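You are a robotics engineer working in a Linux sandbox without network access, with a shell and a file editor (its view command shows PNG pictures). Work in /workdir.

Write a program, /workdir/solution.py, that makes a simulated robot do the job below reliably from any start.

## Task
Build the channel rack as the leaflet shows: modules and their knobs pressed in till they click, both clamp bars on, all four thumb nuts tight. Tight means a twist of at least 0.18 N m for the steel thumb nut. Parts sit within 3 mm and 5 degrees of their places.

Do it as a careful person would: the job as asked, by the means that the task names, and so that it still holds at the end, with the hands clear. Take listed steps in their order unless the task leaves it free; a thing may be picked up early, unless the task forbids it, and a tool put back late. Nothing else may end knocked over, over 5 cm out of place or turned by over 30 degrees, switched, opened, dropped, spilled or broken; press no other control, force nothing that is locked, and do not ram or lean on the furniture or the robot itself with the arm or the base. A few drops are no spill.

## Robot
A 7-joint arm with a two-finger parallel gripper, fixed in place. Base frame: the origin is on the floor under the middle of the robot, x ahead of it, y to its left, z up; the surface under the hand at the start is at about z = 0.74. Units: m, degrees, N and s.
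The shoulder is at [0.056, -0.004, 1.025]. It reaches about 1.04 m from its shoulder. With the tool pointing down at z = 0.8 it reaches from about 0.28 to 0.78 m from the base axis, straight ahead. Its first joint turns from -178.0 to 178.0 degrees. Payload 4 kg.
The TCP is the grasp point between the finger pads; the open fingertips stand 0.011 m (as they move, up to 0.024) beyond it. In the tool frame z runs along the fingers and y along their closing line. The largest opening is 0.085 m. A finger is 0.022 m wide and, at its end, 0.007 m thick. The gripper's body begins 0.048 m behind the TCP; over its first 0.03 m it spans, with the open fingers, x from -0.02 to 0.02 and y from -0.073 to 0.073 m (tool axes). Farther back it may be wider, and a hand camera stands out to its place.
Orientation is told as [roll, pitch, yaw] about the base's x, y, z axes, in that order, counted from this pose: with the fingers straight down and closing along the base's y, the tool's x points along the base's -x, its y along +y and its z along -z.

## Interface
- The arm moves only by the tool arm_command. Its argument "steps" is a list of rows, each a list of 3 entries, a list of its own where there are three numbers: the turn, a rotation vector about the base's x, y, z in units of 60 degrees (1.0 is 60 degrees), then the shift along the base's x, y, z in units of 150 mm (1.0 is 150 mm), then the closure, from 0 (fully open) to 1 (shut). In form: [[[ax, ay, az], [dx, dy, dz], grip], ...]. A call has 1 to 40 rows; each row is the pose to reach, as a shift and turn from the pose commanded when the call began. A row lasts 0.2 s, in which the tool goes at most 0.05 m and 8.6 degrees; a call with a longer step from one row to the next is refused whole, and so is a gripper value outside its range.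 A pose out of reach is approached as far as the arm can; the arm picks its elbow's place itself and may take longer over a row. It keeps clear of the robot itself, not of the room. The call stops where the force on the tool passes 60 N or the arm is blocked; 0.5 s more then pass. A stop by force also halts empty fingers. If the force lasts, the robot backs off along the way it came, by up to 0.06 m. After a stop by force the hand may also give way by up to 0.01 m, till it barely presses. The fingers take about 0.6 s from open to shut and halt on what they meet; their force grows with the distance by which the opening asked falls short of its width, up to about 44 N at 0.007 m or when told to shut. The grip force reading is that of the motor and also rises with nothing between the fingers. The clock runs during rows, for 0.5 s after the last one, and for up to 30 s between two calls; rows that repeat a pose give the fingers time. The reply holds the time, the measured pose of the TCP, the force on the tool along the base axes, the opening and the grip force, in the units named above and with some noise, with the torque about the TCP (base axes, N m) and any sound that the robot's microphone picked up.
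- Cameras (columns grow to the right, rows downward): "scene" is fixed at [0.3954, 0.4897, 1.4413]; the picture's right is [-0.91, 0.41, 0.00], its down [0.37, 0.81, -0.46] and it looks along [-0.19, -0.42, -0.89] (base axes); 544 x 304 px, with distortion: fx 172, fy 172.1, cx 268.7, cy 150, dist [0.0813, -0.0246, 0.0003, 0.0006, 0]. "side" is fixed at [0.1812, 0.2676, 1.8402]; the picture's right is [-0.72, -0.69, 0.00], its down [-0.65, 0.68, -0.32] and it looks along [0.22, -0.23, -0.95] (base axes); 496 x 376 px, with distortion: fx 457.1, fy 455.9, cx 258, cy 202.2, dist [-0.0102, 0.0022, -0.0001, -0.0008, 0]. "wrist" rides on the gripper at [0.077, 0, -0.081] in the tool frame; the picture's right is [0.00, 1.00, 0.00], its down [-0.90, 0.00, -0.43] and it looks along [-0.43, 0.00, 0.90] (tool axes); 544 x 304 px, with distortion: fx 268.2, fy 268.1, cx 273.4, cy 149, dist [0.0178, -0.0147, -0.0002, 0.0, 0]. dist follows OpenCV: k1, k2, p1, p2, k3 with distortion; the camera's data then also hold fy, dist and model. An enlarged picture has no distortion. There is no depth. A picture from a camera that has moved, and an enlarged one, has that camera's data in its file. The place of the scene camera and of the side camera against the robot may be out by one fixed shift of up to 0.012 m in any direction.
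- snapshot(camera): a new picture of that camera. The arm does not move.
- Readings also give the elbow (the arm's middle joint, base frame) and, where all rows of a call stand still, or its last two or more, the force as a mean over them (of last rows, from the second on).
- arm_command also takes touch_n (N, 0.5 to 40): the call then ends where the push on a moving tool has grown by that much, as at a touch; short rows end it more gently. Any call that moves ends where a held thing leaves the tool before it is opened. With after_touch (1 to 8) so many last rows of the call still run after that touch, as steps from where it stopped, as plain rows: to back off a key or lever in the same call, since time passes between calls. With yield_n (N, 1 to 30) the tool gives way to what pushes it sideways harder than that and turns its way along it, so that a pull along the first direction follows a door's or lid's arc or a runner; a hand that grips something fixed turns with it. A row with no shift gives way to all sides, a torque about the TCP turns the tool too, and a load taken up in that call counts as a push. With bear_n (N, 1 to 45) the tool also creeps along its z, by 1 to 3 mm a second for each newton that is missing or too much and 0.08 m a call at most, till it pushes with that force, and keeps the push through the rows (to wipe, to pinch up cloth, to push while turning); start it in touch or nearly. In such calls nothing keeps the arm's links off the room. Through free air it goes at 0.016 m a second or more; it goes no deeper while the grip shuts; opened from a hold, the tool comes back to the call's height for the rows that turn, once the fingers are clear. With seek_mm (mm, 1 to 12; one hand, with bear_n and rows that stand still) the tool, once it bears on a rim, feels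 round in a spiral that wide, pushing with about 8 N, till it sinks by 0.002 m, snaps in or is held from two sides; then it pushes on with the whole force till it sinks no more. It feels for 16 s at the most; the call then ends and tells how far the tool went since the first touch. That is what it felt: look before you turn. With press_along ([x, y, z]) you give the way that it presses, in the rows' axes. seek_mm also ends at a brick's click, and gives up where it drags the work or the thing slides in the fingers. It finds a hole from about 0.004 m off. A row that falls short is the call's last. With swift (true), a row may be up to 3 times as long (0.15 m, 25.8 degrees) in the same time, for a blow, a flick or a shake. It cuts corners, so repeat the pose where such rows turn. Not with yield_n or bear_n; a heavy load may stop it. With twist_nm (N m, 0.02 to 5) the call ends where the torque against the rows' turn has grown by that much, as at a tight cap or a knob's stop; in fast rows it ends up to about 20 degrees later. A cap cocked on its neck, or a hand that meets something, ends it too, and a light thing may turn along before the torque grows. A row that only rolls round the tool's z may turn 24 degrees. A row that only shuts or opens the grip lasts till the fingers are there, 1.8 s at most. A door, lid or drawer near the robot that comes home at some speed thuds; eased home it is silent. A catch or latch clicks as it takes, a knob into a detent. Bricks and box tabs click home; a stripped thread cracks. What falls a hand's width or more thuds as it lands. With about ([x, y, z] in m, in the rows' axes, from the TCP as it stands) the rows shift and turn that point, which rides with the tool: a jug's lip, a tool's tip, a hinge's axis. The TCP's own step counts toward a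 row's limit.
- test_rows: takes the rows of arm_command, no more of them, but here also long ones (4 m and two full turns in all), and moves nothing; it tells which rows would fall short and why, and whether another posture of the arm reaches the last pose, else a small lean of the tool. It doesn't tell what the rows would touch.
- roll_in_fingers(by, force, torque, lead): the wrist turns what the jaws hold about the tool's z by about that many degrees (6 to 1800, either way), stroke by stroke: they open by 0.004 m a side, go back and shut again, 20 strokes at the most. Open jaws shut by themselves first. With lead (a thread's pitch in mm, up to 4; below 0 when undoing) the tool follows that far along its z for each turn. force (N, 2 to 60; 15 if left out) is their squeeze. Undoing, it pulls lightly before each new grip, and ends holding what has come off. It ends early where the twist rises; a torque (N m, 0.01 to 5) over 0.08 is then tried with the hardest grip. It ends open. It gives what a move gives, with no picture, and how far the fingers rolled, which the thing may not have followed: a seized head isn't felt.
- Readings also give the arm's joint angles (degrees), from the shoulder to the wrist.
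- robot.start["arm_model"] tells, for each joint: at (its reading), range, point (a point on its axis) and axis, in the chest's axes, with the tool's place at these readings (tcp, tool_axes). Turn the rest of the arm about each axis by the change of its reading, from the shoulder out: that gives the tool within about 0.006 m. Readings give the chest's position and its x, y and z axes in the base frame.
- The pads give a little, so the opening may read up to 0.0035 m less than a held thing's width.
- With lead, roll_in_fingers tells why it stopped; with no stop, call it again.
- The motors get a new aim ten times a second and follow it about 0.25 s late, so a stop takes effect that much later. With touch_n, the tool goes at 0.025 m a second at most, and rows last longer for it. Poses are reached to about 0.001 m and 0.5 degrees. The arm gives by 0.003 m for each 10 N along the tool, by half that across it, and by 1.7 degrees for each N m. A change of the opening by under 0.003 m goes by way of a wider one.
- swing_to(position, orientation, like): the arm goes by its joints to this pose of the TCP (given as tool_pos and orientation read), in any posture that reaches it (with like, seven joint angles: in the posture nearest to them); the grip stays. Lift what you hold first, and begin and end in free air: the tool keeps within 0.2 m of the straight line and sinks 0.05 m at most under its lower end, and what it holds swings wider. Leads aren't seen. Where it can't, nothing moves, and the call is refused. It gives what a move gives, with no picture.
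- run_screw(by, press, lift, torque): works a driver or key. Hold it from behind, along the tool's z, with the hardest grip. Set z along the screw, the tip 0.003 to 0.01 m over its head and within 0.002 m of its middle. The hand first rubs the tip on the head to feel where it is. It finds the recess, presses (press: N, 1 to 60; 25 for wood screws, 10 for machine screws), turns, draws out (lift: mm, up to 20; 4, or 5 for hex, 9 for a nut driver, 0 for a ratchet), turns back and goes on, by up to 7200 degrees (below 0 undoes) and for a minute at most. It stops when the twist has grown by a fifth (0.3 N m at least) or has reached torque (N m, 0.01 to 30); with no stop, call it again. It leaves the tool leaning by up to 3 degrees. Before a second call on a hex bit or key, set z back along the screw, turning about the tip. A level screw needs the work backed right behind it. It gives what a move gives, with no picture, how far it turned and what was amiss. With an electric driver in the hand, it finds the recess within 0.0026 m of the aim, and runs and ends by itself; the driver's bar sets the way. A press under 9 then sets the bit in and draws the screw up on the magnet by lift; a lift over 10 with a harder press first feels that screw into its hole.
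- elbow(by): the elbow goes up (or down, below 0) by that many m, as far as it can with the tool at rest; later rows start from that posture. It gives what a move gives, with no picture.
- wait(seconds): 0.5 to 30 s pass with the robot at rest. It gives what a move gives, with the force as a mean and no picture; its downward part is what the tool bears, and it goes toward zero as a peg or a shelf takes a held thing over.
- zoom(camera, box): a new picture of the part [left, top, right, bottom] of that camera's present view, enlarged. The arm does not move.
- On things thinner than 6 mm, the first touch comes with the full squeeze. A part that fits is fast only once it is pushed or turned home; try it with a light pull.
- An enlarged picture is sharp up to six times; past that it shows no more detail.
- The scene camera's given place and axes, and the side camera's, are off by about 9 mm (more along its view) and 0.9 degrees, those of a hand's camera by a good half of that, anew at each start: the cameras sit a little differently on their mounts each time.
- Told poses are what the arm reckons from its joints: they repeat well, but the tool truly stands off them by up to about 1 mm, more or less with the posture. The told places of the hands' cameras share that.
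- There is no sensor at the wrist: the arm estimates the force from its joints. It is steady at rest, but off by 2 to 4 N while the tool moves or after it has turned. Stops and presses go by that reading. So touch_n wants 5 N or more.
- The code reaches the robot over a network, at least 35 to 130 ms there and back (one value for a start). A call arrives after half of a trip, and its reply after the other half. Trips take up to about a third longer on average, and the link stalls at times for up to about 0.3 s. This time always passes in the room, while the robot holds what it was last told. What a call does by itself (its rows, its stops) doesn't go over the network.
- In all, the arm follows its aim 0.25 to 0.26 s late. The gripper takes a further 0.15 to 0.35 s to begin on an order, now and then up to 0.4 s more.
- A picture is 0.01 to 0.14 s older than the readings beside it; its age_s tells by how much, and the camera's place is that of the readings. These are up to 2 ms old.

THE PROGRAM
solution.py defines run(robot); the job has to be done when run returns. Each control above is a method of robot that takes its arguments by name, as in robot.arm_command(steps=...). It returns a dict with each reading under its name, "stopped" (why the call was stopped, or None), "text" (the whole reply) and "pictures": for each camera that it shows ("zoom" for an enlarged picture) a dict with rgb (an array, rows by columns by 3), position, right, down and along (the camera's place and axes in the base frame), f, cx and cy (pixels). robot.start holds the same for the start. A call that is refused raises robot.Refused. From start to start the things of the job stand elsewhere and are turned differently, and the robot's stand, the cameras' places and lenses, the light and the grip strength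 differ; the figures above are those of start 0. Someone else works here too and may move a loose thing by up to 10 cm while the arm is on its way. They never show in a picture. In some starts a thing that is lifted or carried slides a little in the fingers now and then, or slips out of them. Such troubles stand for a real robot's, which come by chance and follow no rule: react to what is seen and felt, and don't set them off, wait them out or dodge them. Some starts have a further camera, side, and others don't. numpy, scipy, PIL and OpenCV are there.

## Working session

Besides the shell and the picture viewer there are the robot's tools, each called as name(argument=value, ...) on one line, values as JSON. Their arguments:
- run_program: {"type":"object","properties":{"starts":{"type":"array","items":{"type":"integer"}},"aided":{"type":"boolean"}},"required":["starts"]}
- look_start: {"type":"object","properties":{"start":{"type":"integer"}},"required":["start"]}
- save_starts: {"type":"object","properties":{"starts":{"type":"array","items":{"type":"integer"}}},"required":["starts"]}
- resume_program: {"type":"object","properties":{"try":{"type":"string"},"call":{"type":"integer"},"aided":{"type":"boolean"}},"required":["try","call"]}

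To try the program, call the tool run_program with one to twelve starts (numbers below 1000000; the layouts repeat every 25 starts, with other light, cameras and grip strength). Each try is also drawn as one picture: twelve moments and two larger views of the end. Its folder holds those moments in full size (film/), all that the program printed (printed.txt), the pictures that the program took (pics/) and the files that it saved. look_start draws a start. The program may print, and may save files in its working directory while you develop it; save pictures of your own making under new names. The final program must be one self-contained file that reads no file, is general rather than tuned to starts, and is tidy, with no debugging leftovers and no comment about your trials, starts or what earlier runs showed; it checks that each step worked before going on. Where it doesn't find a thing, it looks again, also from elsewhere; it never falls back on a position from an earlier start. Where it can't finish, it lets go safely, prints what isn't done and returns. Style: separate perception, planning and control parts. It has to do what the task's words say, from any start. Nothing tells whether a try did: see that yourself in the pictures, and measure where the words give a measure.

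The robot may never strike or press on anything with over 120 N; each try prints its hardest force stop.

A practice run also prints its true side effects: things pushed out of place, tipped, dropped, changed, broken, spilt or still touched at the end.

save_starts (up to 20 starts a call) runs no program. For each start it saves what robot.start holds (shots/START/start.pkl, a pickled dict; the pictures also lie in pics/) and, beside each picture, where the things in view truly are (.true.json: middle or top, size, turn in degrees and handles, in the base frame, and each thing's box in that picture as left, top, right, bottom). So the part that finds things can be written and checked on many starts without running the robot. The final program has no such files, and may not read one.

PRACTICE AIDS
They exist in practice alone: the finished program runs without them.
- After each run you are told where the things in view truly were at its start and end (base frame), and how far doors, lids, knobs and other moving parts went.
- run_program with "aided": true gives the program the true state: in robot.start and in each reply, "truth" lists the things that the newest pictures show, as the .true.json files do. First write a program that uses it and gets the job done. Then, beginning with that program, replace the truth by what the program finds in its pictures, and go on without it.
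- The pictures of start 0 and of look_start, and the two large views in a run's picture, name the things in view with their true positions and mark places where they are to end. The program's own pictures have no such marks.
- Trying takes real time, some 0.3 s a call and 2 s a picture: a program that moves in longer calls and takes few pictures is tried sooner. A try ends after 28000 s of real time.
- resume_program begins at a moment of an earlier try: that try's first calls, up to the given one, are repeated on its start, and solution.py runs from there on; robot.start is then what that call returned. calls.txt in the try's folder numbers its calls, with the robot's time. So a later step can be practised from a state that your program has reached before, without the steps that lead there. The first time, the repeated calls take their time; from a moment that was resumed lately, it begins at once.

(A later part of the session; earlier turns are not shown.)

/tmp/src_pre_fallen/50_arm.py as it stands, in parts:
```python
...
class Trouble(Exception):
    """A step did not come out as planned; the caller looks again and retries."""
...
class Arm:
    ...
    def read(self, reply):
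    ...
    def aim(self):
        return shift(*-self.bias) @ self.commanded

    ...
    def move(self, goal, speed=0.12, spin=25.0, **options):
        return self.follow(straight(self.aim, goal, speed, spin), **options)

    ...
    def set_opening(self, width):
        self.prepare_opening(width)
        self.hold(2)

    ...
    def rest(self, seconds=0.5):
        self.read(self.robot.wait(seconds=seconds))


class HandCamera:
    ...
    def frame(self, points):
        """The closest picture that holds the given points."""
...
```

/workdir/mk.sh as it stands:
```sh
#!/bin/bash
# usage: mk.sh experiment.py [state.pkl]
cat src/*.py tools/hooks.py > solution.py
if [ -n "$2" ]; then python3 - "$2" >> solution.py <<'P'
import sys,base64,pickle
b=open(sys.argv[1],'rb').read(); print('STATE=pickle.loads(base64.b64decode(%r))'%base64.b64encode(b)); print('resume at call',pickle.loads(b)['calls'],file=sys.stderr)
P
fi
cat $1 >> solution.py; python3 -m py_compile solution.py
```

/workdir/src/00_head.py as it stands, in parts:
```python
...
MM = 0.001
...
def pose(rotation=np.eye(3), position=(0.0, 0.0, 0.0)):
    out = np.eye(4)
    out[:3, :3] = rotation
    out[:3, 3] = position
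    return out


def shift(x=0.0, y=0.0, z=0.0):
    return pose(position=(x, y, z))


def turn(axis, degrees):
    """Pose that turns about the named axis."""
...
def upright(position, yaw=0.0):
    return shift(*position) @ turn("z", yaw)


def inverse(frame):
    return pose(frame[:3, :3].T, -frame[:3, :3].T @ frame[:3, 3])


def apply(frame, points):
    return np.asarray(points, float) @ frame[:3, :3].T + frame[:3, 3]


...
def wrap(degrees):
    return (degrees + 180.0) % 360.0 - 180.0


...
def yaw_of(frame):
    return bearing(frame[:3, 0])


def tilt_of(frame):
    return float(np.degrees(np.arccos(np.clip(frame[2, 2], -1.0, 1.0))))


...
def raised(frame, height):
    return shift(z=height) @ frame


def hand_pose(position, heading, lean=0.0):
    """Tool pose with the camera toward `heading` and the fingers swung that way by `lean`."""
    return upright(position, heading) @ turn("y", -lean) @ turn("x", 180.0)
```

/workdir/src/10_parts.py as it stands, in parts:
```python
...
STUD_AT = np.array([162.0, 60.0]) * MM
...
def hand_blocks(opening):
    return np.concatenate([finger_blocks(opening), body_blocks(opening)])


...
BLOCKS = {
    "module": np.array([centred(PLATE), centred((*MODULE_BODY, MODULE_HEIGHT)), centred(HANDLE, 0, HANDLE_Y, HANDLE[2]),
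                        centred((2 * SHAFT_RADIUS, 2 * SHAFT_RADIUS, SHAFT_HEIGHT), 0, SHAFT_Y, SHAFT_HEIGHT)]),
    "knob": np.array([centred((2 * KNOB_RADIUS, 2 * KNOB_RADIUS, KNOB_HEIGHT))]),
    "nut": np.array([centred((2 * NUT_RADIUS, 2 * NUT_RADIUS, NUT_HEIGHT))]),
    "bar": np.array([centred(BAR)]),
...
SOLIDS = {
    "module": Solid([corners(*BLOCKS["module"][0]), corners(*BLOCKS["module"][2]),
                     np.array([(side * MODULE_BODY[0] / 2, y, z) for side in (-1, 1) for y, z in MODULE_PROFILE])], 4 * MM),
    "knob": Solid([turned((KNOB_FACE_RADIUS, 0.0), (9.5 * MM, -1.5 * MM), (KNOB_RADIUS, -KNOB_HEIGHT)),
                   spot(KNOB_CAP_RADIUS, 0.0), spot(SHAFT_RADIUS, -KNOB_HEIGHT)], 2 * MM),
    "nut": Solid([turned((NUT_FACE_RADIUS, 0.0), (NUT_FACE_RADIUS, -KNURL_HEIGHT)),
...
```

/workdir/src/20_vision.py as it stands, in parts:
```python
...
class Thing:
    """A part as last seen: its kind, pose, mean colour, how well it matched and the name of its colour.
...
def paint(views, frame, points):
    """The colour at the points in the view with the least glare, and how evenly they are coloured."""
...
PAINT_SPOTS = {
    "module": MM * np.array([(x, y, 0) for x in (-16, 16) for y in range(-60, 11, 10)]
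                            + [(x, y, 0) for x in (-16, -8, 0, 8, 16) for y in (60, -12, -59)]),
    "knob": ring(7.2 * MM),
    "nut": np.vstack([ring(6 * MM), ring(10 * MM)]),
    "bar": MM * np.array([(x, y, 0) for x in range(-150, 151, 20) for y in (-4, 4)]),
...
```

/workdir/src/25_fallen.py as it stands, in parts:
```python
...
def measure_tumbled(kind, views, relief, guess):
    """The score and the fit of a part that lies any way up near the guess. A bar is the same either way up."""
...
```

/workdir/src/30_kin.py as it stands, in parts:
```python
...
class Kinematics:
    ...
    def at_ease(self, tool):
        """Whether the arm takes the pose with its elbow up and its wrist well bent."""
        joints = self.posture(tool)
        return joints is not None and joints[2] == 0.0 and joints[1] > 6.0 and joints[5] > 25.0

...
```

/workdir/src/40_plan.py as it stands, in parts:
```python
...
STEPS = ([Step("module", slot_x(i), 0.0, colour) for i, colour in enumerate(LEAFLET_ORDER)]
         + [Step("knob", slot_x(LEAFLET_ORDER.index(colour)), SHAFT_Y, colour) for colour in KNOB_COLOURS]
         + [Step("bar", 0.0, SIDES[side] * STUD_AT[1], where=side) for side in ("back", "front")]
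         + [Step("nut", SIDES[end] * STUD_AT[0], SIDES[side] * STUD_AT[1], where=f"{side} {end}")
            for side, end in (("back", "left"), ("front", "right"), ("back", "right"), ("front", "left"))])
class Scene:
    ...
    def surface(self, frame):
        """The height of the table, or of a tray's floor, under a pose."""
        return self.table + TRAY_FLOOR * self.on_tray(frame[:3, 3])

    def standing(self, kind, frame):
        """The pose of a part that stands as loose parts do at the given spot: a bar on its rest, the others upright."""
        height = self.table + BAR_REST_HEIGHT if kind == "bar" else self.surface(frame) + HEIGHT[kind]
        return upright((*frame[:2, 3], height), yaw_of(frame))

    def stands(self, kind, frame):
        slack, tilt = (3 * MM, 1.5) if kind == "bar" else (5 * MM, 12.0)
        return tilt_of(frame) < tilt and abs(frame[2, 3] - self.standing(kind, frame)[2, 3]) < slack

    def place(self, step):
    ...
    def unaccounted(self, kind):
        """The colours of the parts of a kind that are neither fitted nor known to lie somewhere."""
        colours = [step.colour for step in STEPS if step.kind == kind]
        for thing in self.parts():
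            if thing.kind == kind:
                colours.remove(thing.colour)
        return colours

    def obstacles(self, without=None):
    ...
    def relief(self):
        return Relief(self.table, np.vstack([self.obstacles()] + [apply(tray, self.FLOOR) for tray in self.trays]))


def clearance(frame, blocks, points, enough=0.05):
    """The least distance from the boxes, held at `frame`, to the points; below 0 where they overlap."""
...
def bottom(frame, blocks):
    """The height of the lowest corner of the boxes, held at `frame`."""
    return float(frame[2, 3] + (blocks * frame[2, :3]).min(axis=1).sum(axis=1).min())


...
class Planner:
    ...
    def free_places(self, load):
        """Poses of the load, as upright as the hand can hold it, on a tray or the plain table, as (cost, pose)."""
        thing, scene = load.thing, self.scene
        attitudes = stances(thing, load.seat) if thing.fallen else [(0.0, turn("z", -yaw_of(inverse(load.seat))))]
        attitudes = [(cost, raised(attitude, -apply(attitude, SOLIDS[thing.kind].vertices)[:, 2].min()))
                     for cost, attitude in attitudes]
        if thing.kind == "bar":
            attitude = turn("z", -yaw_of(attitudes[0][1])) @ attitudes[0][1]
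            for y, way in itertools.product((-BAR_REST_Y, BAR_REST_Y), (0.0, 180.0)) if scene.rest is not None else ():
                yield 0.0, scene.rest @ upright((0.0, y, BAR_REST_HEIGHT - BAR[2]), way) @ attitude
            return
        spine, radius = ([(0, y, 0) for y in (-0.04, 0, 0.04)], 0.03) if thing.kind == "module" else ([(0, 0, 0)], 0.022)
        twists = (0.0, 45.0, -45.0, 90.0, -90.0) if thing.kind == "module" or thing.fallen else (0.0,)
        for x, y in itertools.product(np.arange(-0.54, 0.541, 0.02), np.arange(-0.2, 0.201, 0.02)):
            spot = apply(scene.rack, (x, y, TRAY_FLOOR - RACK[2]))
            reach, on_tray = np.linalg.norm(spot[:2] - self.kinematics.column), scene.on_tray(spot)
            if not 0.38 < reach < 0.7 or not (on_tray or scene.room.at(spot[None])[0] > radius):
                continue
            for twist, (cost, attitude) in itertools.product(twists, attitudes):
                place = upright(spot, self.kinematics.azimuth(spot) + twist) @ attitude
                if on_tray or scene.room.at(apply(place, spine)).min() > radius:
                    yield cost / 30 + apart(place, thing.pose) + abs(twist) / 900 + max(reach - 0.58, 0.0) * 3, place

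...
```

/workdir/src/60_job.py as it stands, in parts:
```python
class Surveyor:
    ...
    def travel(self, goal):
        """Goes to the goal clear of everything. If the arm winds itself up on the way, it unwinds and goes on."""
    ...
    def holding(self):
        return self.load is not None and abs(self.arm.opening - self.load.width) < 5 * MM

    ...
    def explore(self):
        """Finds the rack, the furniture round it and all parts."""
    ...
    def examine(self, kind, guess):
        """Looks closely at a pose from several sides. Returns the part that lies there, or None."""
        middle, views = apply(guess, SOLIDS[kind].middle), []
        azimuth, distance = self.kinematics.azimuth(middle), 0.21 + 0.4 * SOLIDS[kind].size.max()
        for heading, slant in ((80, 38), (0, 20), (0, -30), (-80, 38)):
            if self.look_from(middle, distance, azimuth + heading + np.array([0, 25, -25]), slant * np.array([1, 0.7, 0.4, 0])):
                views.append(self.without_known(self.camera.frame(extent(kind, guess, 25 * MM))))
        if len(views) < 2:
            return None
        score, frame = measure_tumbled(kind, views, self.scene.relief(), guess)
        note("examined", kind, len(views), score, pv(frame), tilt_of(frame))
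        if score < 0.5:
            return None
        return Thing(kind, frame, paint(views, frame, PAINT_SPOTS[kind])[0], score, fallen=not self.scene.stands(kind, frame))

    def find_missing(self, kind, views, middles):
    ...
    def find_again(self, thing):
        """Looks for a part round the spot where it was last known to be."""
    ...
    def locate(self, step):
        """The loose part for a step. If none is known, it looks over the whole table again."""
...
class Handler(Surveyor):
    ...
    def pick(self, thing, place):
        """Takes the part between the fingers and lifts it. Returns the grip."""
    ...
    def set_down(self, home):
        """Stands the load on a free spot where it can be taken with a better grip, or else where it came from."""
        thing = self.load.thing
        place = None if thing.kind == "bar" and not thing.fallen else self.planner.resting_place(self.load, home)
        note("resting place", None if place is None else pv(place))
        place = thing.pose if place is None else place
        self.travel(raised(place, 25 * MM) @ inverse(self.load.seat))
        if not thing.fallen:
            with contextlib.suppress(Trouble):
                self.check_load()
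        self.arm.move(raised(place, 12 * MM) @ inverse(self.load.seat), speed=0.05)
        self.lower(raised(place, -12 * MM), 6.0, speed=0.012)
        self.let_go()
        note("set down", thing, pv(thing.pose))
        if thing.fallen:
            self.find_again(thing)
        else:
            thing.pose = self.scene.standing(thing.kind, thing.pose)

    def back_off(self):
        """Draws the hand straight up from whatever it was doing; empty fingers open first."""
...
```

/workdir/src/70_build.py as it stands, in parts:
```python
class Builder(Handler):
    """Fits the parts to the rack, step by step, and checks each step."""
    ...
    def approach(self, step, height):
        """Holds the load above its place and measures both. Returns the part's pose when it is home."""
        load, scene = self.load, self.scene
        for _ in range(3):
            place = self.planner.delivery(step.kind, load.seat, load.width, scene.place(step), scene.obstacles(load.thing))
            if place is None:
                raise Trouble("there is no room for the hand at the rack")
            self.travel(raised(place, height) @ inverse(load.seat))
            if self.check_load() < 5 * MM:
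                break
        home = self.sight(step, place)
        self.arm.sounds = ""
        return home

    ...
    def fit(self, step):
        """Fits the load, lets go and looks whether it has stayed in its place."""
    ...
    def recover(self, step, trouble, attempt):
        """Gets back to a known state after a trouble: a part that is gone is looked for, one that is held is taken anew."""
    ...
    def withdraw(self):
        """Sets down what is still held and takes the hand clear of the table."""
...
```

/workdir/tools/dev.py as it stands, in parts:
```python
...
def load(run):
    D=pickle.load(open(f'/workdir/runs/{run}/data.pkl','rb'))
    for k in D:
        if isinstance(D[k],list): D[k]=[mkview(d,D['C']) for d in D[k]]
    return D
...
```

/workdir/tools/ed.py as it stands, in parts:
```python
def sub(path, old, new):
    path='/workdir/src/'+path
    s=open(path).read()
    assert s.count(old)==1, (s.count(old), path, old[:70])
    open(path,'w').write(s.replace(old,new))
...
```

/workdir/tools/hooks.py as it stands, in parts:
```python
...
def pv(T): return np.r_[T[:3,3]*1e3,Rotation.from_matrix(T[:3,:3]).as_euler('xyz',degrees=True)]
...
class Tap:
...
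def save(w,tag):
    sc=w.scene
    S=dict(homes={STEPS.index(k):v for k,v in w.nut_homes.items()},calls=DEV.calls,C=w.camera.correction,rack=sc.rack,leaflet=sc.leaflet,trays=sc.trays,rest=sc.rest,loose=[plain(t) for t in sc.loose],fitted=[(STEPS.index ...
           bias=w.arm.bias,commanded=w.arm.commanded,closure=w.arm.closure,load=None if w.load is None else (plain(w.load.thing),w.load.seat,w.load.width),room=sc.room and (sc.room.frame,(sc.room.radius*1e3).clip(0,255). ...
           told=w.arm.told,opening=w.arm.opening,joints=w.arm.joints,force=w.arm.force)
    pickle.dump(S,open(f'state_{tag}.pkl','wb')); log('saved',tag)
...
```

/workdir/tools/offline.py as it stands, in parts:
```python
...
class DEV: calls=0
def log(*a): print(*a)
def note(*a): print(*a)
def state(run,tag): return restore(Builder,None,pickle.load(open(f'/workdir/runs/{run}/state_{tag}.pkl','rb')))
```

```bash
cd /workdir && cat src/30_kin.py tools/hooks.py tools/sum.sh tools/lg.sh tools/ed.py
```

```text
# ======================================================================================
# Planning
# ======================================================================================

ROW_SECONDS = 0.2


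class Kinematics:
    """The arm's joint model, used to choose postures and to test reach."""

    LIMIT_MARGIN = np.array([8.0, 6.0, 8.0, 1.0, 8.0, 4.0, 8.0])

    def __init__(self, start):
        model = start["arm_model"]
        chest = pose(np.array(start["chest axes"]).T, start["chest position"])
        self.rest = np.array(model["at"], float)
        self.range = np.array(model["range"], float)
        self.points = apply(chest, model["point"])
        self.axes = unit(np.array(model["axis"]) @ chest[:3, :3].T)
        self.tool = chest @ pose(np.array(model["tool_axes"]).T, model["tcp"])
        self.column = self.points[0, :2]
        self.shoulder = np.r_[self.column, self.points[1, 2]]
        self.upper = np.linalg.norm(self.points[3] - self.points[1])
        self.fore = np.linalg.norm(self.points[5] - self.points[3])
        self.hand = np.linalg.norm(self.tool[:3, 3] - self.points[5])
        self.nearest, self.farthest = 0.25, self.upper + self.fore - 0.012

    def forward(self, joints):
        """Tool pose and Jacobian at the given joint angles."""
        frame, points, axes = np.eye(4), [], []
        for point, axis, angle in zip(self.points, self.axes, np.radians(joints - self.rest)):
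            points.append(frame[:3, :3] @ point + frame[:3, 3])
            axes.append(frame[:3, :3] @ axis)
            rotation = cv2.Rodrigues(axis * angle)[0]
            frame = frame @ pose(rotation, point - rotation @ point)
        tool = frame @ self.tool
        return tool, np.c_[np.cross(axes, tool[:3, 3] - np.array(points)), axes].T

    def azimuth(self, position):
        return bearing(np.asarray(position)[:2] - self.column)

    @staticmethod
    def plain(joints):
        """Whether neither the shoulder nor the wrist has turned over."""
        return joints[1] > 0.0 and joints[5] > 0.0 and abs(joints[2]) < 70.0 and abs(joints[4]) < 140.0

    def at_ease(self, tool):
        """Whether the arm takes the pose with its elbow up and its wrist well bent."""
        joints = self.posture(tool)
        return joints is not None and joints[2] == 0.0 and joints[1] > 6.0 and joints[5] > 25.0

    def spans(self, tool):
        wrist = tool[:3, 3] - self.hand * tool[:3, 2] - self.shoulder
        outward = tool[:2, 3] - self.column
        return (wrist[:2] @ unit(outward) > 0.18 and np.linalg.norm(outward) > 0.17
                and self.nearest < np.linalg.norm(wrist) < self.farthest)

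    def drawn_in(self, tool):
        """The pose, shifted level so that the upper arm isn't upright, nor the arm stretched or its wrist at the stop."""
        wrist = tool[:3, 3] - self.hand * tool[:3, 2] - self.shoulder
        forward, up = self.upper * np.sin(np.radians(14.0)), self.upper * np.cos(np.radians(14.0))
        low = max(forward + np.sqrt(max(self.fore ** 2 - min(wrist[2] - up, 0.0) ** 2, 0.0)), self.nearest)
        high = np.sqrt(max(self.farthest ** 2 - wrist[2] ** 2, low ** 2))
        radius = np.linalg.norm(wrist[:2])
        slope = np.arcsin(-tool[:2, 2] @ unit(wrist[:2])) - np.radians(21.0)
        elbow = np.arcsin(np.clip((wrist[2] + self.fore * np.sin(slope)) / self.upper, -1.0, 1.0))
        if elbow > -slope:
            high = np.clip(self.upper * np.cos(elbow) + self.fore * np.cos(slope), low, high)
        return shift(*wrist[:2] * (np.clip(radius, low, high) / radius - 1.0)) @ tool

    def posture(self, tool):
        """Joint angles for a tool pose with the elbow as high as it can be, or None."""
        if not self.spans(tool):
            return None
        wrist = tool[:3, 3] - self.hand * tool[:3, 2] - self.shoulder
        span, base = np.linalg.norm(wrist), bearing(wrist)
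        bend = np.arccos((span ** 2 - self.upper ** 2 - self.fore ** 2) / (2 * self.upper * self.fore))
        lift = np.arccos(wrist[2] / span) - np.arctan2(self.fore * np.sin(bend), self.upper + self.fore * np.cos(bend))
        local = (turn("y", -np.degrees(lift + bend)) @ turn("z", -base) @ tool)[:3, :3]
        spin = np.degrees(np.arctan2(local[2, 1], -local[2, 0]))
        seed = np.array([base, np.degrees(lift), 0.0, np.degrees(bend), -bearing(local[:, 2]),
                         np.degrees(np.arccos(np.clip(local[2, 2], -1, 1))), wrap(180.0 - spin)])
        for swivel in (0.0, 20.0, -20.0, 40.0, -40.0):
            joints = self._solve(tool, seed, swivel)
            if joints is None:
                return None
            inside = np.minimum(joints - self.range[:, 0], self.range[:, 1] - joints) >= self.LIMIT_MARGIN
            if not inside[:6].all() or joints[5] < 10.0:
                if swivel == 0.0:
                    return None
            elif inside[6]:
                return joints
        return None

    def _solve(self, tool, seed, swivel):
        joints, free = seed.copy(), [0, 1, 3, 4, 5, 6]
        joints[2] = swivel
        for _ in range(30):
            now, jacobian = self.forward(joints)
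            error = np.r_[tool[:3, 3] - now[:3, 3], cv2.Rodrigues(tool[:3, :3] @ now[:3, :3].T)[0].ravel()]
            if np.linalg.norm(error) < 3e-4:
                return wrap(joints)
            jacobian = jacobian[:, free]
            step = np.degrees(np.linalg.solve(jacobian.T @ jacobian + 1e-6 * np.eye(6), jacobian.T @ error))
            joints[free] += step * min(1.0, 20.0 / np.abs(step).max())
        return None


def viewing_pose(target, distance, heading, slant):
    """Tool pose from which the camera sees the target above the fingers, looking outward by `slant`."""
    tool = hand_pose((0.0, 0.0, 0.0), heading, slant + 15.0)
    ray = np.array([-np.sin(np.radians(15.0)), 0.0, np.cos(np.radians(15.0))])
    return shift(*(np.asarray(target) - apply(tool, CAMERA_MOUNT[:3, 3] + distance * ray))) @ tool


# ---- development hooks ----
import time,pickle,base64,re,traceback
np.set_printoptions(precision=2,suppress=True,linewidth=200)
def pv(T): return np.r_[T[:3,3]*1e3,Rotation.from_matrix(T[:3,:3]).as_euler('xyz',degrees=True)]
class DEV: calls=0; t=0.0; views=[]; verbose=False
def log(*a): print(f'[{DEV.calls} {DEV.t:.0f}s]',*a,file=open('log.txt','a'))
class Tap:
    def __init__(s,robot): s.r=robot; s.start=robot.start; s.Refused=robot.Refused
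    def __getattr__(s,name):
        def call(**k):
            r=getattr(s.r,name)(**k); DEV.calls+=1; DEV.t=r.get('t',DEV.t); DEV.reply=r
            if name not in('zoom','snapshot'):
                o={a:b for a,b in k.items() if a!='steps'}
                extra=' '.join(l for l in r['text'].split('\n') if not re.match(r'(t|tool_pos|orientation|wrist_force|moment|gripper_width|grasp_force|joint angles|elbow|chest position|chest axes|mean force|joints allow[^:]*):',l))
                extra=re.sub(r'stopped in row.*','',extra)
                if DEV.verbose or (extra and name!='elbow' and 'snap' not in extra) or (r.get('stopped') and not re.search('as much as was asked|by the amount asked',r['stopped'])): log(name,len(k.get('steps',[])),o,'pos',np.array(r.get('tool_pos',[0]))*1e3,'F',r.get('mean force',r.get('wrist_force')),'M',r.get('moment'),'w',r.get('gripper_width'),'|',str(r.get('stopped'))[:75],'|',extra)
                j=r.get('joint angles')
                if j is not None and (j[1]<0 or j[5]<0 or abs(j[4])>140): log('ODD',name,j)
            return r
        return call
_take=HandCamera.take
def take(self,box):
    v=_take(self,box); d=dict(v.__dict__); d['rgb']=v.rgb.astype(np.uint8); d.pop('clear'); d['call']=DEV.calls
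    with open('views.pkl','ab') as f: pickle.dump(d,f)
    return v
HandCamera.take=take
def note(tag,*a):
    if len(a)==3 and isinstance(a[1],Fit):
        log(tag,a[0],'d',to_twist(inverse(a[2])@a[1].pose)*([1e3]*3+[57.3]*3),f'sup {a[1].support:.2f} seen {a[1].seen:.2f}')
        with open('fits.pkl','ab') as f: pickle.dump((DEV.calls,tag,None if a[0] is None else a[0].kind,a[1].pose,a[2]),f)
    else: log(tag,*[round(x*1e3,1) if isinstance(x,float) and abs(x)<.2 else x for x in a])
def plain(th): return (th.kind,th.pose,th.rgb,th.quality,th.colour,th.fallen)
def save(w,tag):
    sc=w.scene
    S=dict(homes={STEPS.index(k):v for k,v in w.nut_homes.items()},calls=DEV.calls,C=w.camera.correction,rack=sc.rack,leaflet=sc.leaflet,trays=sc.trays,rest=sc.rest,loose=[plain(t) for t in sc.loose],fitted=[(STEPS.index(k),plain(t)) for k,t in sc.fitted.items()],
           bias=w.arm.bias,commanded=w.arm.commanded,closure=w.arm.closure,load=None if w.load is None else (plain(w.load.thing),w.load.seat,w.load.width),room=sc.room and (sc.room.frame,(sc.room.radius*1e3).clip(0,255).astype(np.uint8)),lens=(w.camera.f,w.camera.centre,w.camera.size),kin=dict(w.kinematics.__dict__),
           told=w.arm.told,opening=w.arm.opening,joints=w.arm.joints,force=w.arm.force)
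    pickle.dump(S,open(f'state_{tag}.pkl','wb')); log('saved',tag)
def restore(cls,robot,S):
    w=cls.__new__(cls); a=w.arm=Arm.__new__(Arm); a.robot=robot; K=Kinematics.__new__(Kinematics); K.__dict__.update(S['kin']); a.kinematics=w.kinematics=K
    for k in('bias','commanded','closure','told','opening','joints','force'): setattr(a,k,S[k])
    a.stopped=None; a.sounds=''; a.text=''
    c=w.camera=HandCamera.__new__(HandCamera); c.arm=a; c.correction=S['C']; c.f,c.centre,c.size=S['lens']
    sc=w.scene=Scene(S['rack']); sc.leaflet=S['leaflet']; sc.trays=S['trays']; sc.rest=S.get('rest'); sc.loose=[Thing(*t) for t in S['loose']]; sc.fitted={STEPS[t[0] if len(t)==2 else i]:Thing(*(t[1] if len(t)==2 else t)) for i,t in enumerate(S['fitted'])}
    sc.room=Room.__new__(Room); sc.room.frame,sc.room.radius=S['room'][0],S['room'][1]/1e3
    w.nut_homes={STEPS[k]:v for k,v in S.get('homes',{}).items()}
    w.planner=Planner(K,sc); w.load=None if S['load'] is None else Load(Thing(*S['load'][0]),*S['load'][1:]); DEV.calls=S['calls']
    if w.load: w.load.thing=min((t for t in sc.loose if t.kind==w.load.thing.kind),key=lambda t:apart(t.pose,w.load.thing.pose))
    return w
#!/bin/bash
# troubles of a batch: sum.sh NNN [pattern]
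for d in runs/$1_start*; do echo "== $d $(tail -1 $d/log.txt | cut -c1-40)"; grep -E "${2:-TROUBLE|LOST|UNWIND|Error|sought|harder|thud|survey [0-9]|out of reach}" $d/log.txt | sed -e 's/  */ /g' | cut -c1-${3:-170}; done
#!/bin/bash
# compact log
grep -v -E '^(tool_pos|orientation|wrist_force|moment|gripper_width|grasp_force|joint|elbow|chest|mean)|saved|File|\^\^|~~|^    ' runs/$1/log.txt | sed -e 's/stopped in row \([0-9]*\): the force on the tool changed[^|]*|/touch \1|/' -e 's/arm_command/cmd/' -e 's/  */ /g' | cut -c1-${2:-190}
def sub(path, old, new):
    path='/workdir/src/'+path
    s=open(path).read()
    assert s.count(old)==1, (s.count(old), path, old[:70])
    open(path,'w').write(s.replace(old,new))
def cut(path, start, end, new):
    path='/workdir/src/'+path
    s=open(path).read()
    assert s.count(start)==1, (s.count(start), start)
    a=s.index(start); b=s.index(end,a+1) if end else len(s)
    open(path,'w').write(s[:a]+new+s[b:])
```

```bash
cd /workdir && python3 - <<'E'
exec(open('/workdir/tools/ed.py').read())
sub('60_job.py','''        score, frame = measure_tumbled(kind, views, self.scene.relief(), guess)
        note("examined", kind, len(views), score, pv(frame), tilt_of(frame))
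        if score < 0.5:
            return None
        return Thing(kind, frame, paint(views, frame, PAINT_SPOTS[kind])[0], score, fallen=not self.scene.stands(kind, frame))
''','''        score, fit = measure_tumbled(kind, views, self.scene.relief(), guess)
        note("examined", kind, len(views), f"{score:.2f} sup {fit.support:.2f} seen {fit.seen:.1f}", pv(fit.pose).round(), round(tilt_of(fit.pose)))
        if score < 0.38 or fit.support < 0.55 or fit.seen < 1.2:
            return None
        thing = Thing(kind, fit.pose, paint(views, fit.pose, PAINT_SPOTS[kind])[0], score, fallen=not self.scene.stands(kind, fit.pose))
        if not thing.fallen and (kind != "module" or tilt_of(fit.pose) < 3.0):
            thing.pose = self.scene.standing(kind, fit.pose)
        return thing
''')
sub('40_plan.py','''        slack, tilt = (3 * MM, 1.5) if kind == "bar" else (5 * MM, 12.0)
        return tilt_of(frame) < tilt and abs(frame[2, 3] - self.standing(kind, frame)[2, 3]) < slack
''','''        """Whether a part at that pose stands so."""
        spots = apply(frame, [(side * STUD_AT[0], 0, 0) for side in (-1, 1)] if kind == "bar" else [(0, 0, 0)])
        error = np.abs(spots[:, 2] - self.standing(kind, frame)[2, 3]).max()
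        return tilt_of(frame) < 12.0 and error < (4 if kind == "bar" else 5) * MM
''')
sub('40_plan.py','''        twists = (0.0, 45.0, -45.0, 90.0, -90.0) if thing.kind == "module" or thing.fallen else (0.0,)
''','''        twists = (0.0, 45.0, -45.0, 90.0, -90.0, 135.0, -135.0)
''')
sub('60_job.py','''        place = thing.pose if place is None else place
''','''        if place is None:
            place = thing.pose
            self.planner.failed_grips += [place @ inverse(self.load.seat)] * thing.fallen
''')
E
cat /tmp/t5.py | head -50; cat tools/offline.py | head -40; ls runs | grep 033
```

```text
exec(open('/workdir/tools/drops.py').read())
print({k:len(s.core) for k,s in SOLIDS.items()})
D=drops()+real_drops(); ims=[]; rng=np.random.default_rng(0)
for i in map(int,sys.argv[1:]):
    d=D[i]; w=state(d['run'],d['tag']); sc=w.scene; V=drop_views(d); kind=d['step'].kind; S=SOLIDS[kind]
    if d['tag']=='survey':
        done=STEPS[:STEPS.index(d['step'])]
        for st in done:
            th=min((t for t in sc.loose if (t.kind,t.colour)==(st.kind,st.colour)),key=lambda t:apart(t.pose,sc.place(st))); sc.loose.remove(th); th.pose=sc.place(st); sc.fitted[st]=th
        sc.loose.remove(min((t for t in sc.loose if (t.kind,t.colour)==(kind,d['step'].colour)),key=lambda t:np.linalg.norm(t.pose[:3,3]-d['spot'])))
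    for v in V:
        if sc.leaflet is not None: v.cover(sc.leaflet,*centred((*LEAFLET,0),y=LEAFLET[1]/2))
    t0=time.time(); F=find_tumbled(V,S,sc.relief(),d['spot'],0.22); t=d['truth']
    K=[]
    for s,T in F:
        if all(np.linalg.norm(apply(T,S.middle)-apply(U,S.middle))>.02 for _,U in K): K.append((s,T))
    print(i,d['step'],round(time.time()-t0),'tilt',t and t.get('tilt'),'|',' | '.join(f'{s:.2f} t{tilt_of(T):.0f} '+(f'e{np.linalg.norm(apply(T,S.middle)-t["centre"])*1e3:.0f}' if t else f'd{np.linalg.norm(T[:2,3]-d["spot"][:2])*1e3:.0f}') for s,T in K[:4]),flush=True)
    pickle.dump(K,open(f'/tmp/fall_{i}.pkl','wb'))
exec(open('/workdir/tools/dev.py').read())
_h=open('/workdir/tools/hooks.py').read()
exec(_h[_h.index('def plain'):]); 
class DEV: calls=0
def log(*a): print(*a)
def note(*a): print(*a)
def state(run,tag): return restore(Builder,None,pickle.load(open(f'/workdir/runs/{run}/state_{tag}.pkl','rb')))
033_start100
033_start101
033_start103
033_start104
```

```bash
cd /workdir && python3 - <<'E'
exec(open('/workdir/tools/ed.py').read())
sub('60_job.py','''            self.planner.failed_grips += [place @ inverse(self.load.seat)] * thing.fallen
''','''            if thing.fallen:
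                self.planner.failed_grips.append(place @ inverse(self.load.seat))
''')
E
python3 - <<'E'
import json,glob,numpy as np
f=sorted(glob.glob('/workdir/shots/0/pics/*.true.json')); 
d=json.load(open(f[0])); 
L=d if isinstance(d,list) else d.get('things',d)
print([t['name'] for t in L]); print([t for t in L if 'bar' in t['name']][:3])
E
cat tools/drops.py | head -40
```

```text
['rack case', 'clamp bar', 'clamp bar', 'white power module', 'red preamp module', 'yellow gate module', 'blue equaliser module', 'orange compressor module', 'purple delay module', 'green output module', 'red knob', 'yellow knob', 'blue knob', 'orange knob', 'purple knob', 'green knob']
[{'name': 'clamp bar', 'centre': [0.319, -0.05, 0.761], 'size': [0.348, 0.016, 0.01], 'yaw': -90.0, 'tilt': 0, 'foot_top_z': [0.756, 0.766], 'box': [223, 90, 251, 146]}, {'name': 'clamp bar', 'centre': [0.369, -0.05, 0.761], 'size': [0.348, 0.016, 0.01], 'yaw': -90.0, 'tilt': 0, 'foot_top_z': [0.756, 0.766], 'box': [214, 94, 240, 150]}]
exec(open('/workdir/tools/offline.py').read())
import ast
def drops():
    out=[]
    for run in ('031_start100','031_start101','031_start103'):
        L=open(f'/workdir/runs/{run}/log.txt').read().split('\n')
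        for i,l in enumerate(L):
            m=re.match(r'\[\d+ \d+s\] DROP (.*?) (\d+) (\d+) \[(.*?)\] (.*)',l)
            if m:
                name=m[1]; step=next(s for s in STEPS if str(s)==name); T=ast.literal_eval(m[5]); tag=L[i+1].split()[-1]
                out.append(dict(run=run,step=step,first=int(m[2]),last=int(m[3]),spot=np.array(m[4].split(),float)/1e3,truth=T[-1] if T else None,tag=tag))
    return out
_V={}
def drop_views(d):
    if d['run'] not in _V: _V[d['run']]=views(d['run'])
    V=[v for v in _V[d['run']] if d['first']<v.call<=d['last']]
    for v in V: v.calibrate(inverse(v.told)@v.camera)
    return V
def real_drops():
    out=[]
    for run,name,a,b,spot,t in (('032_start113','front left nut',593,604,(-100.6,-591,876),None),('032_start118','front right nut',423,434,(709,-176,780),None),
        ('032_start115','back bar',279,290,(362,-446,871),dict(centre=[.293,-.351,.745])),('032_start114','red module',80,89,(475,156,920),None)):
        out.append(dict(run=run,step=next(s for s in STEPS if str(s)==name),first=a,last=b,spot=np.array(spot)/1e3,truth=t,tag='survey'))
    return out
def crop(v,T,solid,size=200):
    p=apply(T,solid.middle); c=v.project(p)[0]; r=max(4,int(max(0.7*min(solid.size.max(),.3),.03)/v.pixel_size(p))); k=size/(2*r)
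    M=np.array([[k,0,size/2-k*c[0]],[0,k,size/2-k*c[1]]]); im=cv2.warpAffine(v.rgb,M,(size,size),flags=cv2.INTER_CUBIC)[:,:,::-1].clip(0,255).astype(np.uint8).copy()
    o=solid(apply(inverse(T),v.eye))
    for u,w in v.project(apply(T,o[:,:3]))[0]@M[:,:2].T+M[:,2]:
        if 0<=u<size-1 and 0<=w<size-1: im[int(round(w)),int(round(u))]=(0,255,0)
    return im
```

```bash
cd /workdir && python3 - <<'E'
import json,glob,numpy as np
for s in range(25):
    T={}
    bars=[]
    for f in sorted(glob.glob(f'/workdir/shots/{s}/pics/*.true.json')):
        d=json.load(open(f)); L=d if isinstance(d,list) else d.get('things',d)
        b=[t for t in L if 'bar' in t['name']]
        if len(b)>len(bars): bars=b
        for t in L: T[t['name']]=t
    r=T['rack case']; a=np.radians(r['yaw']); R=np.array([[np.cos(a),np.sin(a)],[-np.sin(a),np.cos(a)]])
    c=np.mean([b['centre'][:2] for b in bars],axis=0)-r['centre'][:2]
    print(s,(R@c*1e3).round(),round(bars[0]['yaw']-r['yaw'],1),len(bars),end=' | ')
E
grep -h -E "LOST" runs/0[23]*/log.txt | sed -e 's/  */ /g' | cut -c1-150 | grep bar; grep -h -E "LOST" runs/0[23]*/log.txt | awk '{print $4,$5}' | sed -e 's/\[.*//' | awk '{print $NF}' | sort | uniq -c
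```

```text
0 [   8. -139.] 1.0 2 | 1 [   2. -159.] 2.0 2 | 2 [  17. -163.] -1.0 2 | 3 [   4. -141.] -1.0 2 | 4 [  -6. -136.] 0.0 2 | 5 [  24. -148.] 4.0 2 | 6 [  -5. -149.] -4.0 2 | 7 [  11. -159.] 3.0 2 | 8 [ -26. -166.] -5.0 2 | 9 [   6. -152.] 1.0 2 | 10 [  -1. -148.] -3.0 2 | 11 [  20. -154.] 5.0 2 | 12 [  -8. -136.] 0.0 2 | 13 [  16. -152.] 1.0 2 | 14 [  -5. -177.] -2.0 2 | 15 [ -29. -145.] 0.0 2 | 16 [   6. -177.] -2.0 2 | 17 [  14. -160.] -6.0 2 | 18 [ -14. -142.] -1.0 2 | 19 [   6. -147.] -3.0 2 | 20 [   8. -203.] 6.0 2 | 21 [  19. -136.] 0.0 2 | 22 [   8. -164.] 3.0 2 | 23 [  18. -147.] 0.0 2 | 24 [  19. -183.] 3.0 2 | [278 548s] LOST bar [ 362.53 -445.73 871.37 0.92 0.72 -134.74] [-4.9 29.72 68.61 0.92 0.72 -0.16] snap
[313 589s] LOST bar [ 329.99 -261.37 789.43 -5.7 -0.02 -135.16] [ 18.67 -158.65 -12.8 -5.7 -0.02 3.3 ] snap
      1 at
      2 bar
      1 knob
      3 module
      5 nut
```

```bash
cd /workdir && cat > exp12.py <<'E'


_sg=standing_grasps
def forced(cond):
    def g(thing,az):
        for cost,grip in _sg(thing,az):
            lean=np.degrees(np.arctan2(grip.seat[0,2],-grip.seat[2,2]))
            if cond(lean,grip): yield cost/3,grip
    return g
def topple(w,step,angle,height,cond):
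    global standing_grasps
    sc,arm=w.scene,w.arm
    th=w.locate(step); standing_grasps=forced(cond)
    try: w.pick(th,sc.place(step))
    finally: standing_grasps=_sg
    seat=w.load.seat; pts=sc.obstacles(th); V=SOLIDS[th.kind].vertices
    places=sorted(w.planner.free_places(w.load),key=lambda o:o[0])
    for _,place in places:
        T=place@inverse(seat)@turn('y',angle)@seat
        T=shift(*(place[:2,3]-apply(T,SOLIDS[th.kind].middle)[:2]))@T
        T=raised(T,sc.surface(T)+height-apply(T,V)[:,2].min()); tool=T@inverse(seat)
        tool=raised(tool,max(0,sc.surface(T)+.003-bottom(tool,hand_blocks(.06))))
        if clearance(tool@seat,BLOCKS[th.kind],pts)>.004 and clearance(raised(tool@seat,-height),BLOCKS[th.kind],pts)>.004 and clearance(tool,hand_blocks(.06),pts)>.008 and all(w.kinematics.at_ease(raised(tool,h)) for h in (0,.08)): break
    else: raise Trouble('no topple place')
    w.travel(raised(tool,.04)); arm.move(tool,speed=.05)
    th.pose=arm.pose@seat
    arm.set_opening(0.06); arm.rest(1.0); w.load=None; arm.move(raised(arm.aim,.08))
    return th
def truth(step): return [(np.round(np.array(t['centre'])*1e3).tolist(),t.get('tilt')) for t in DEV.reply.get('truth',[]) if step.colour in t['name'] and step.kind in t['name'] and (t.get('tilt') or step.kind=='bar')]
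def rescue(w,step,n,flip=False):
    sc=w.scene
    for k in range(6):
        c=[t for t in sc.loose if t.fallen]
        log('TRUTH',truth(step))
        if not c: break
        if flip and tilt_of(c[0].pose)>60 and tilt_of(c[0].pose)<120:
            m=SOLIDS[step.kind].middle; c[0].pose=c[0].pose@shift(*m)@turn('x',180)@shift(*-m); flip=False; log('FLIP')
        save(w,f'fallen{n}_{k}')
        try:
            w.pick(c[0],sc.place(step)); w.set_down(sc.place(step))
        except Trouble as e:
            log('TROUBLE',step,e); w.recover(step,e,1)
    c=[t for t in sc.loose if t.fallen]
    log('RESULT',step,'missing' if sc.unaccounted(step.kind) else 'fallen' if c else 'ok',k)
    return c
def run(robot):
  try:
    w=Builder(Tap(robot)); w.explore(); sc=w.scene; arm=w.arm; save(w,'survey')
    rng=np.random.default_rng(int(abs(sc.rack[0,3])*1e4))
    def steps(kind): return [s for s in STEPS if s.kind==kind]
    back=lambda l,g: abs(l-BACK)<6
    side=lambda l,g: abs(l-BACK)<6 and g.width>.02
    end=lambda l,g: abs(l-BACK)<6 and g.width<.02
    todo=[(steps('nut')[0],85,.001,back,False),(steps('knob')[0],80,.001,back,True),(steps('module')[0],70,.002,side,False),
          (steps('nut')[1],85,.001,back,True),(steps('module')[1],75,.07,end,False),(steps('knob')[1],70,.09,back,False),(steps('nut')[2],75,.09,back,False),(steps('bar')[0],0,0,None,False)]
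    for n,(step,angle,height,cond,flip) in enumerate(todo):
      try:
        if step.kind=='bar':
            th=w.locate(step); w.pick(th,sc.place(step))
            place=sc.rack@upright((rng.uniform(-.03,.03),rng.uniform(-.16,-.11),.02),rng.uniform(-8,8))
            if abs(wrap(yaw_of(place@inverse(w.load.seat))-yaw_of(arm.aim)))>90: place=place@turn('z',180)
            w.travel(raised(place,.03)@inverse(w.load.seat)); arm.move(arm.aim@turn('x',rng.uniform(-25,25)))
            th.pose=arm.pose@w.load.seat
            arm.set_opening(0.06); arm.rest(1.0); w.load=None; arm.move(raised(arm.aim,.06))
        else: th=topple(w,step,SIGN*angle,height,cond)
        log('DROP',step,pv(th.pose).round(),round(tilt_of(th.pose)))
        save(w,f'drop{n}')
        w.find_again(th)
        left=rescue(w,step,n,flip)
        if left or sc.unaccounted(step.kind):
            for t in left: t.fallen=False; t.kind=t.kind
      except (Trouble,Impasse) as e:
        log('TROUBLE',step,e)
        with contextlib.suppress(Trouble):
            if w.holding(): w.set_down(sc.place(step))
        w.load=None; w.back_off()
    w.withdraw()
  except Exception as e:
    log(traceback.format_exc()); print(repr(e))
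BACK,SIGN=30,-1
E
./mk.sh exp12.py; python3 - <<'E'
exec(open('/workdir/tools/offline.py').read())
w=state('033_start100','survey'); th=[t for t in w.scene.loose if t.kind=='nut'][0]
for l in (-30,30):
    hand=hand_pose((0,0,0),0,l); seat=inverse(hand); print(l,np.degrees(np.arctan2(seat[0,2],-seat[2,2])))
T=hand_pose((0,0,0),0,-30)@turn('y',80); print(pv(T),pv(hand_pose((0,0,0),0,50)))
E
```

```text
-30 -29.999999999999996
30 29.999999999999996
[  0.   0.   0. 180. -50.   0.] [  0.   0.   0. 180. -50.   0.]
```

```bash
cd /workdir && sed -i 's/^BACK,SIGN=.*/BACK,SIGN=-28,1/' exp12.py && ./mk.sh exp12.py
```

```text
(no output)
```

run_program(starts=[100,101,103,104], aided=true)

```text
start 100: the program ran to its end; ended at 2004 s after 706 calls; force stops 1, the hardest at 62 N; side effects: none; picture: runs/034_start100/film.png
truly, at the start (base frame, m): rack case middle [0.483, -0.045, 0.785], turned -91.0 degrees; clamp bar middle [0.319, -0.05, 0.761], turned -90.0 degrees; clamp bar middle [0.369, -0.05, 0.761], turned -90.0 degrees; white power module middle [0.501, -0.333, 0.781], turned -14.0 degrees; red preamp module middle [0.378, 0.207, 0.781], turned -90.0 degrees; yellow gate module middle [0.54, 0.28, 0.781], turned -90.0 degrees; blue equaliser module middle [0.516, 0.448, 0.777], turned 88.0 degrees; orange compressor module middle [0.662, 0.207, 0.78], turned 96.0 degrees; purple delay module middle [0.617, 0.103, 0.777], turned 179.0 degrees; green output module middle [0.378, 0.332, 0.781], turned 127.0 degrees; red knob middle [0.45, -0.484, 0.753], turned -99.0 degrees; yellow knob middle [0.267, -0.333, 0.749], turned 17.0 degrees; blue knob middle [0.397, -0.551, 0.749], turned 27.0 degrees; orange knob middle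 [0.488, -0.556, 0.749], turned 32.0 degrees; purple knob middle [0.303, -0.542, 0.749], turned -107.0 degrees; green knob middle [0.686, -0.319, 0.749], turned -1.0 degrees
truly, at the end (base frame, m): rack case middle [0.483, -0.045, 0.785], turned -91.0 degrees; clamp bar middle [0.319, -0.05, 0.761], turned -90.0 degrees; clamp bar middle [0.361, -0.062, 0.761], turned -92.0 degrees; white power module middle [0.475, -0.343, 0.781], turned -38.0 degrees; red preamp module middle [0.395, 0.242, 0.781], turned -54.0 degrees; yellow gate module middle [0.54, 0.28, 0.781], turned -90.0 degrees; blue equaliser module middle [0.516, 0.448, 0.777], turned 88.0 degrees; orange compressor module middle [0.662, 0.207, 0.78], turned 96.0 degrees; purple delay module middle [0.617, 0.103, 0.777], turned 179.0 degrees; green output module middle [0.378, 0.332, 0.781], turned 127.0 degrees; red knob middle [0.399, -0.429, 0.753], turned 61.0 degrees; yellow knob middle [0.055, -0.205, 0.056], turned 57.0 degrees; blue knob middle [0.397, -0.551, 0.749], turned 27.0 degrees; orange knob middle [0.488, -0.556, 0.749], turned 32.0 degrees; purple knob middle [0.303, -0.542, 0.749], turned -107.0 degrees; green knob middle [0.686, -0.319, 0.749], turned -1.0 degrees

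start 101: the program ran to its end; ended at 689 s after 275 calls; force stops 0; side effects: none; picture: runs/034_start101/film.png
truly, at the start (base frame, m): rack case middle [0.459, -0.395, 0.785], turned -138.0 degrees; clamp bar middle [0.334, -0.26, 0.761], turned -136.0 degrees; clamp bar middle [0.369, -0.296, 0.761], turned -136.0 degrees; white power module middle [0.289, -0.673, 0.781], turned -37.0 degrees; red preamp module middle [0.518, -0.099, 0.781], turned 48.0 degrees; yellow gate module middle [0.755, -0.147, 0.781], turned 61.0 degrees; blue equaliser module middle [0.657, -0.024, 0.781], turned -135.0 degrees; orange compressor module middle [0.62, -0.204, 0.781], turned 27.0 degrees; purple delay module middle [0.844, -0.046, 0.777], turned -121.0 degrees; green output module middle [0.605, -0.076, 0.781], turned -135.0 degrees; red knob middle [0.412, -0.806, 0.749], turned -141.0 degrees; yellow knob middle [0.399, -0.614, 0.749], turned 22.0 degrees; blue knob middle [0.165, -0.588, 0.753], turned 133.0 degrees; orange knob middle [0.199, -0.316, 0.749], turned -34.0 degrees; purple knob middle [0.159, -0.415, 0.753], turned 94.0 degrees; green knob middle [0.179, -0.444, 0.753], turned 110.0 degrees
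truly, at the end (base frame, m): rack case middle [0.459, -0.395, 0.785], turned -138.0 degrees; clamp bar middle [0.334, -0.26, 0.761], turned -136.0 degrees; clamp bar middle [0.331, -0.294, 0.761], turned -134.0 degrees; white power module middle [0.333, -0.612, 0.781], turned -123.0 degrees; red preamp module middle [0.527, -0.107, 0.781], turned 48.0 degrees; yellow gate module middle [0.755, -0.147, 0.781], turned 61.0 degrees; blue equaliser module middle [0.657, -0.024, 0.781], turned -135.0 degrees; orange compressor module middle [0.62, -0.204, 0.781], turned 27.0 degrees; purple delay module middle [0.844, -0.046, 0.777], turned -121.0 degrees; green output module middle [0.605, -0.076, 0.781], turned -135.0 degrees; red knob middle [0.412, -0.806, 0.749], turned -141.0 degrees; yellow knob middle [0.407, -0.609, 0.749], turned 23.0 degrees; blue knob middle [0.178, -0.586, 0.753], turned 133.0 degrees; orange knob middle [0.199, -0.316, 0.749], turned -34.0 degrees; purple knob middle [0.173, -0.414, 0.753], turned 94.0 degrees; green knob middle [0.193, -0.443, 0.753], turned 111.0 degrees

start 103: the program ran to its end; ended at 1533 s after 580 calls; force stops 0; side effects: none; picture: runs/034_start103/film.png
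truly, at the start (base frame, m): rack case middle [0.585, -0.144, 0.785], turned -89.0 degrees; clamp bar middle [0.419, -0.15, 0.761], turned -90.0 degrees; clamp bar middle [0.469, -0.15, 0.761], turned -90.0 degrees; white power module middle [0.653, -0.428, 0.781], turned -102.0 degrees; red preamp module middle [0.49, 0.382, 0.777], turned -63.0 degrees; yellow gate module middle [0.655, 0.361, 0.777], turned -96.0 degrees; blue equaliser module middle [0.478, 0.253, 0.781], turned -90.0 degrees; orange compressor module middle [0.668, 0.124, 0.781], turned -55.0 degrees; purple delay module middle [0.64, 0.253, 0.781], turned -90.0 degrees; green output module middle [0.453, 0.118, 0.781], turned -63.0 degrees; red knob middle [0.68, -0.528, 0.753], turned 179.0 degrees; yellow knob middle [0.361, -0.553, 0.749], turned 35.0 degrees; blue knob middle [0.395, -0.606, 0.749], turned 7.0 degrees; orange knob middle [0.467, -0.659, 0.749], turned 61.0 degrees; purple knob middle [0.467, -0.487, 0.753], turned -7.0 degrees; green knob middle [0.703, -0.182, 0.749], turned -91.0 degrees
truly, at the end (base frame, m): rack case middle [0.585, -0.144, 0.785], turned -89.0 degrees; clamp bar middle [0.419, -0.15, 0.761], turned -90.0 degrees; clamp bar middle [0.501, -0.144, 0.745], turned -89.0 degrees; white power module middle [0.504, -0.487, 0.781], turned -2.0 degrees; red preamp module middle [0.701, 0.013, 0.777], turned -12.0 degrees; yellow gate module middle [0.655, 0.361, 0.777], turned -96.0 degrees; blue equaliser module middle [0.478, 0.253, 0.781], turned -90.0 degrees; orange compressor module middle [0.668, 0.124, 0.781], turned -55.0 degrees; purple delay module middle [0.64, 0.253, 0.781], turned -90.0 degrees; green output module middle [0.453, 0.118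, 0.781], turned -63.0 degrees; red knob middle [0.464, -0.393, 0.753], turned -106.0 degrees; yellow knob middle [0.433, -0.444, 0.753], turned -154.0 degrees; blue knob middle [0.395, -0.606, 0.749], turned 7.0 degrees; orange knob middle [0.467, -0.659, 0.749], turned 61.0 degrees; purple knob middle [0.467, -0.487, 0.753], turned -7.0 degrees; green knob middle [0.703, -0.182, 0.749], turned -91.0 degrees

start 104: the program ran to its end; ended at 765 s after 286 calls; force stops 0; side effects: none; picture: runs/034_start104/film.png
truly, at the start (base frame, m): rack case middle [0.442, -0.379, 0.785], turned -135.0 degrees; clamp bar middle [0.332, -0.261, 0.761], turned -135.0 degrees; clamp bar middle [0.367, -0.296, 0.761], turned -135.0 degrees; white power module middle [0.138, -0.779, 0.777], turned 47.0 degrees; red preamp module middle [0.552, -0.114, 0.781], turned -137.0 degrees; yellow gate module middle [0.716, -0.182, 0.781], turned -137.0 degrees; blue equaliser module middle [0.751, 0.032, 0.777], turned -13.0 degrees; orange compressor module middle [0.663, -0.232, 0.781], turned -137.0 degrees; purple delay module middle [0.769, -0.133, 0.781], turned -137.0 degrees; green output module middle [0.606, -0.064, 0.781], turned -137.0 degrees; red knob middle [0.188, -0.53, 0.753], turned -89.0 degrees; yellow knob middle [0.527, -0.466, 0.749], turned -45.0 degrees; blue knob middle [0.135, -0.404, 0.749], turned 148.0 degrees; orange knob middle [0.316, -0.61, 0.753], turned 121.0 degrees; purple knob middle [0.244, -0.63, 0.753], turned 84.0 degrees; green knob middle [0.246, -0.542, 0.753], turned 28.0 degrees
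truly, at the end (base frame, m): rack case middle [0.442, -0.379, 0.785], turned -135.0 degrees; clamp bar middle [0.332, -0.261, 0.761], turned -135.0 degrees; clamp bar middle [0.367, -0.296, 0.761], turned -135.0 degrees; white power module middle [0.138, -0.779, 0.777], turned 47.0 degrees; red preamp module middle [0.552, -0.114, 0.781], turned -137.0 degrees; yellow gate module middle [0.716, -0.182, 0.781], turned -137.0 degrees; blue equaliser module middle [0.751, 0.032, 0.777], turned -13.0 degrees; orange compressor module middle [0.663, -0.232, 0.781], turned -137.0 degrees; purple delay module middle [0.769, -0.133, 0.781], turned -137.0 degrees; green output module middle [0.606, -0.064, 0.781], turned -137.0 degrees; red knob middle [0.188, -0.53, 0.753], turned -89.0 degrees; yellow knob middle [0.527, -0.466, 0.749], turned -45.0 degrees; blue knob middle [0.135, -0.404, 0.749], turned 148.0 degrees; orange knob middle [0.316, -0.61, 0.753], turned 121.0 degrees; purple knob middle [0.244, -0.63, 0.753], turned 84.0 degrees; green knob middle [0.246, -0.542, 0.753], turned 28.0 degrees
IndexError('list index out of range')
```

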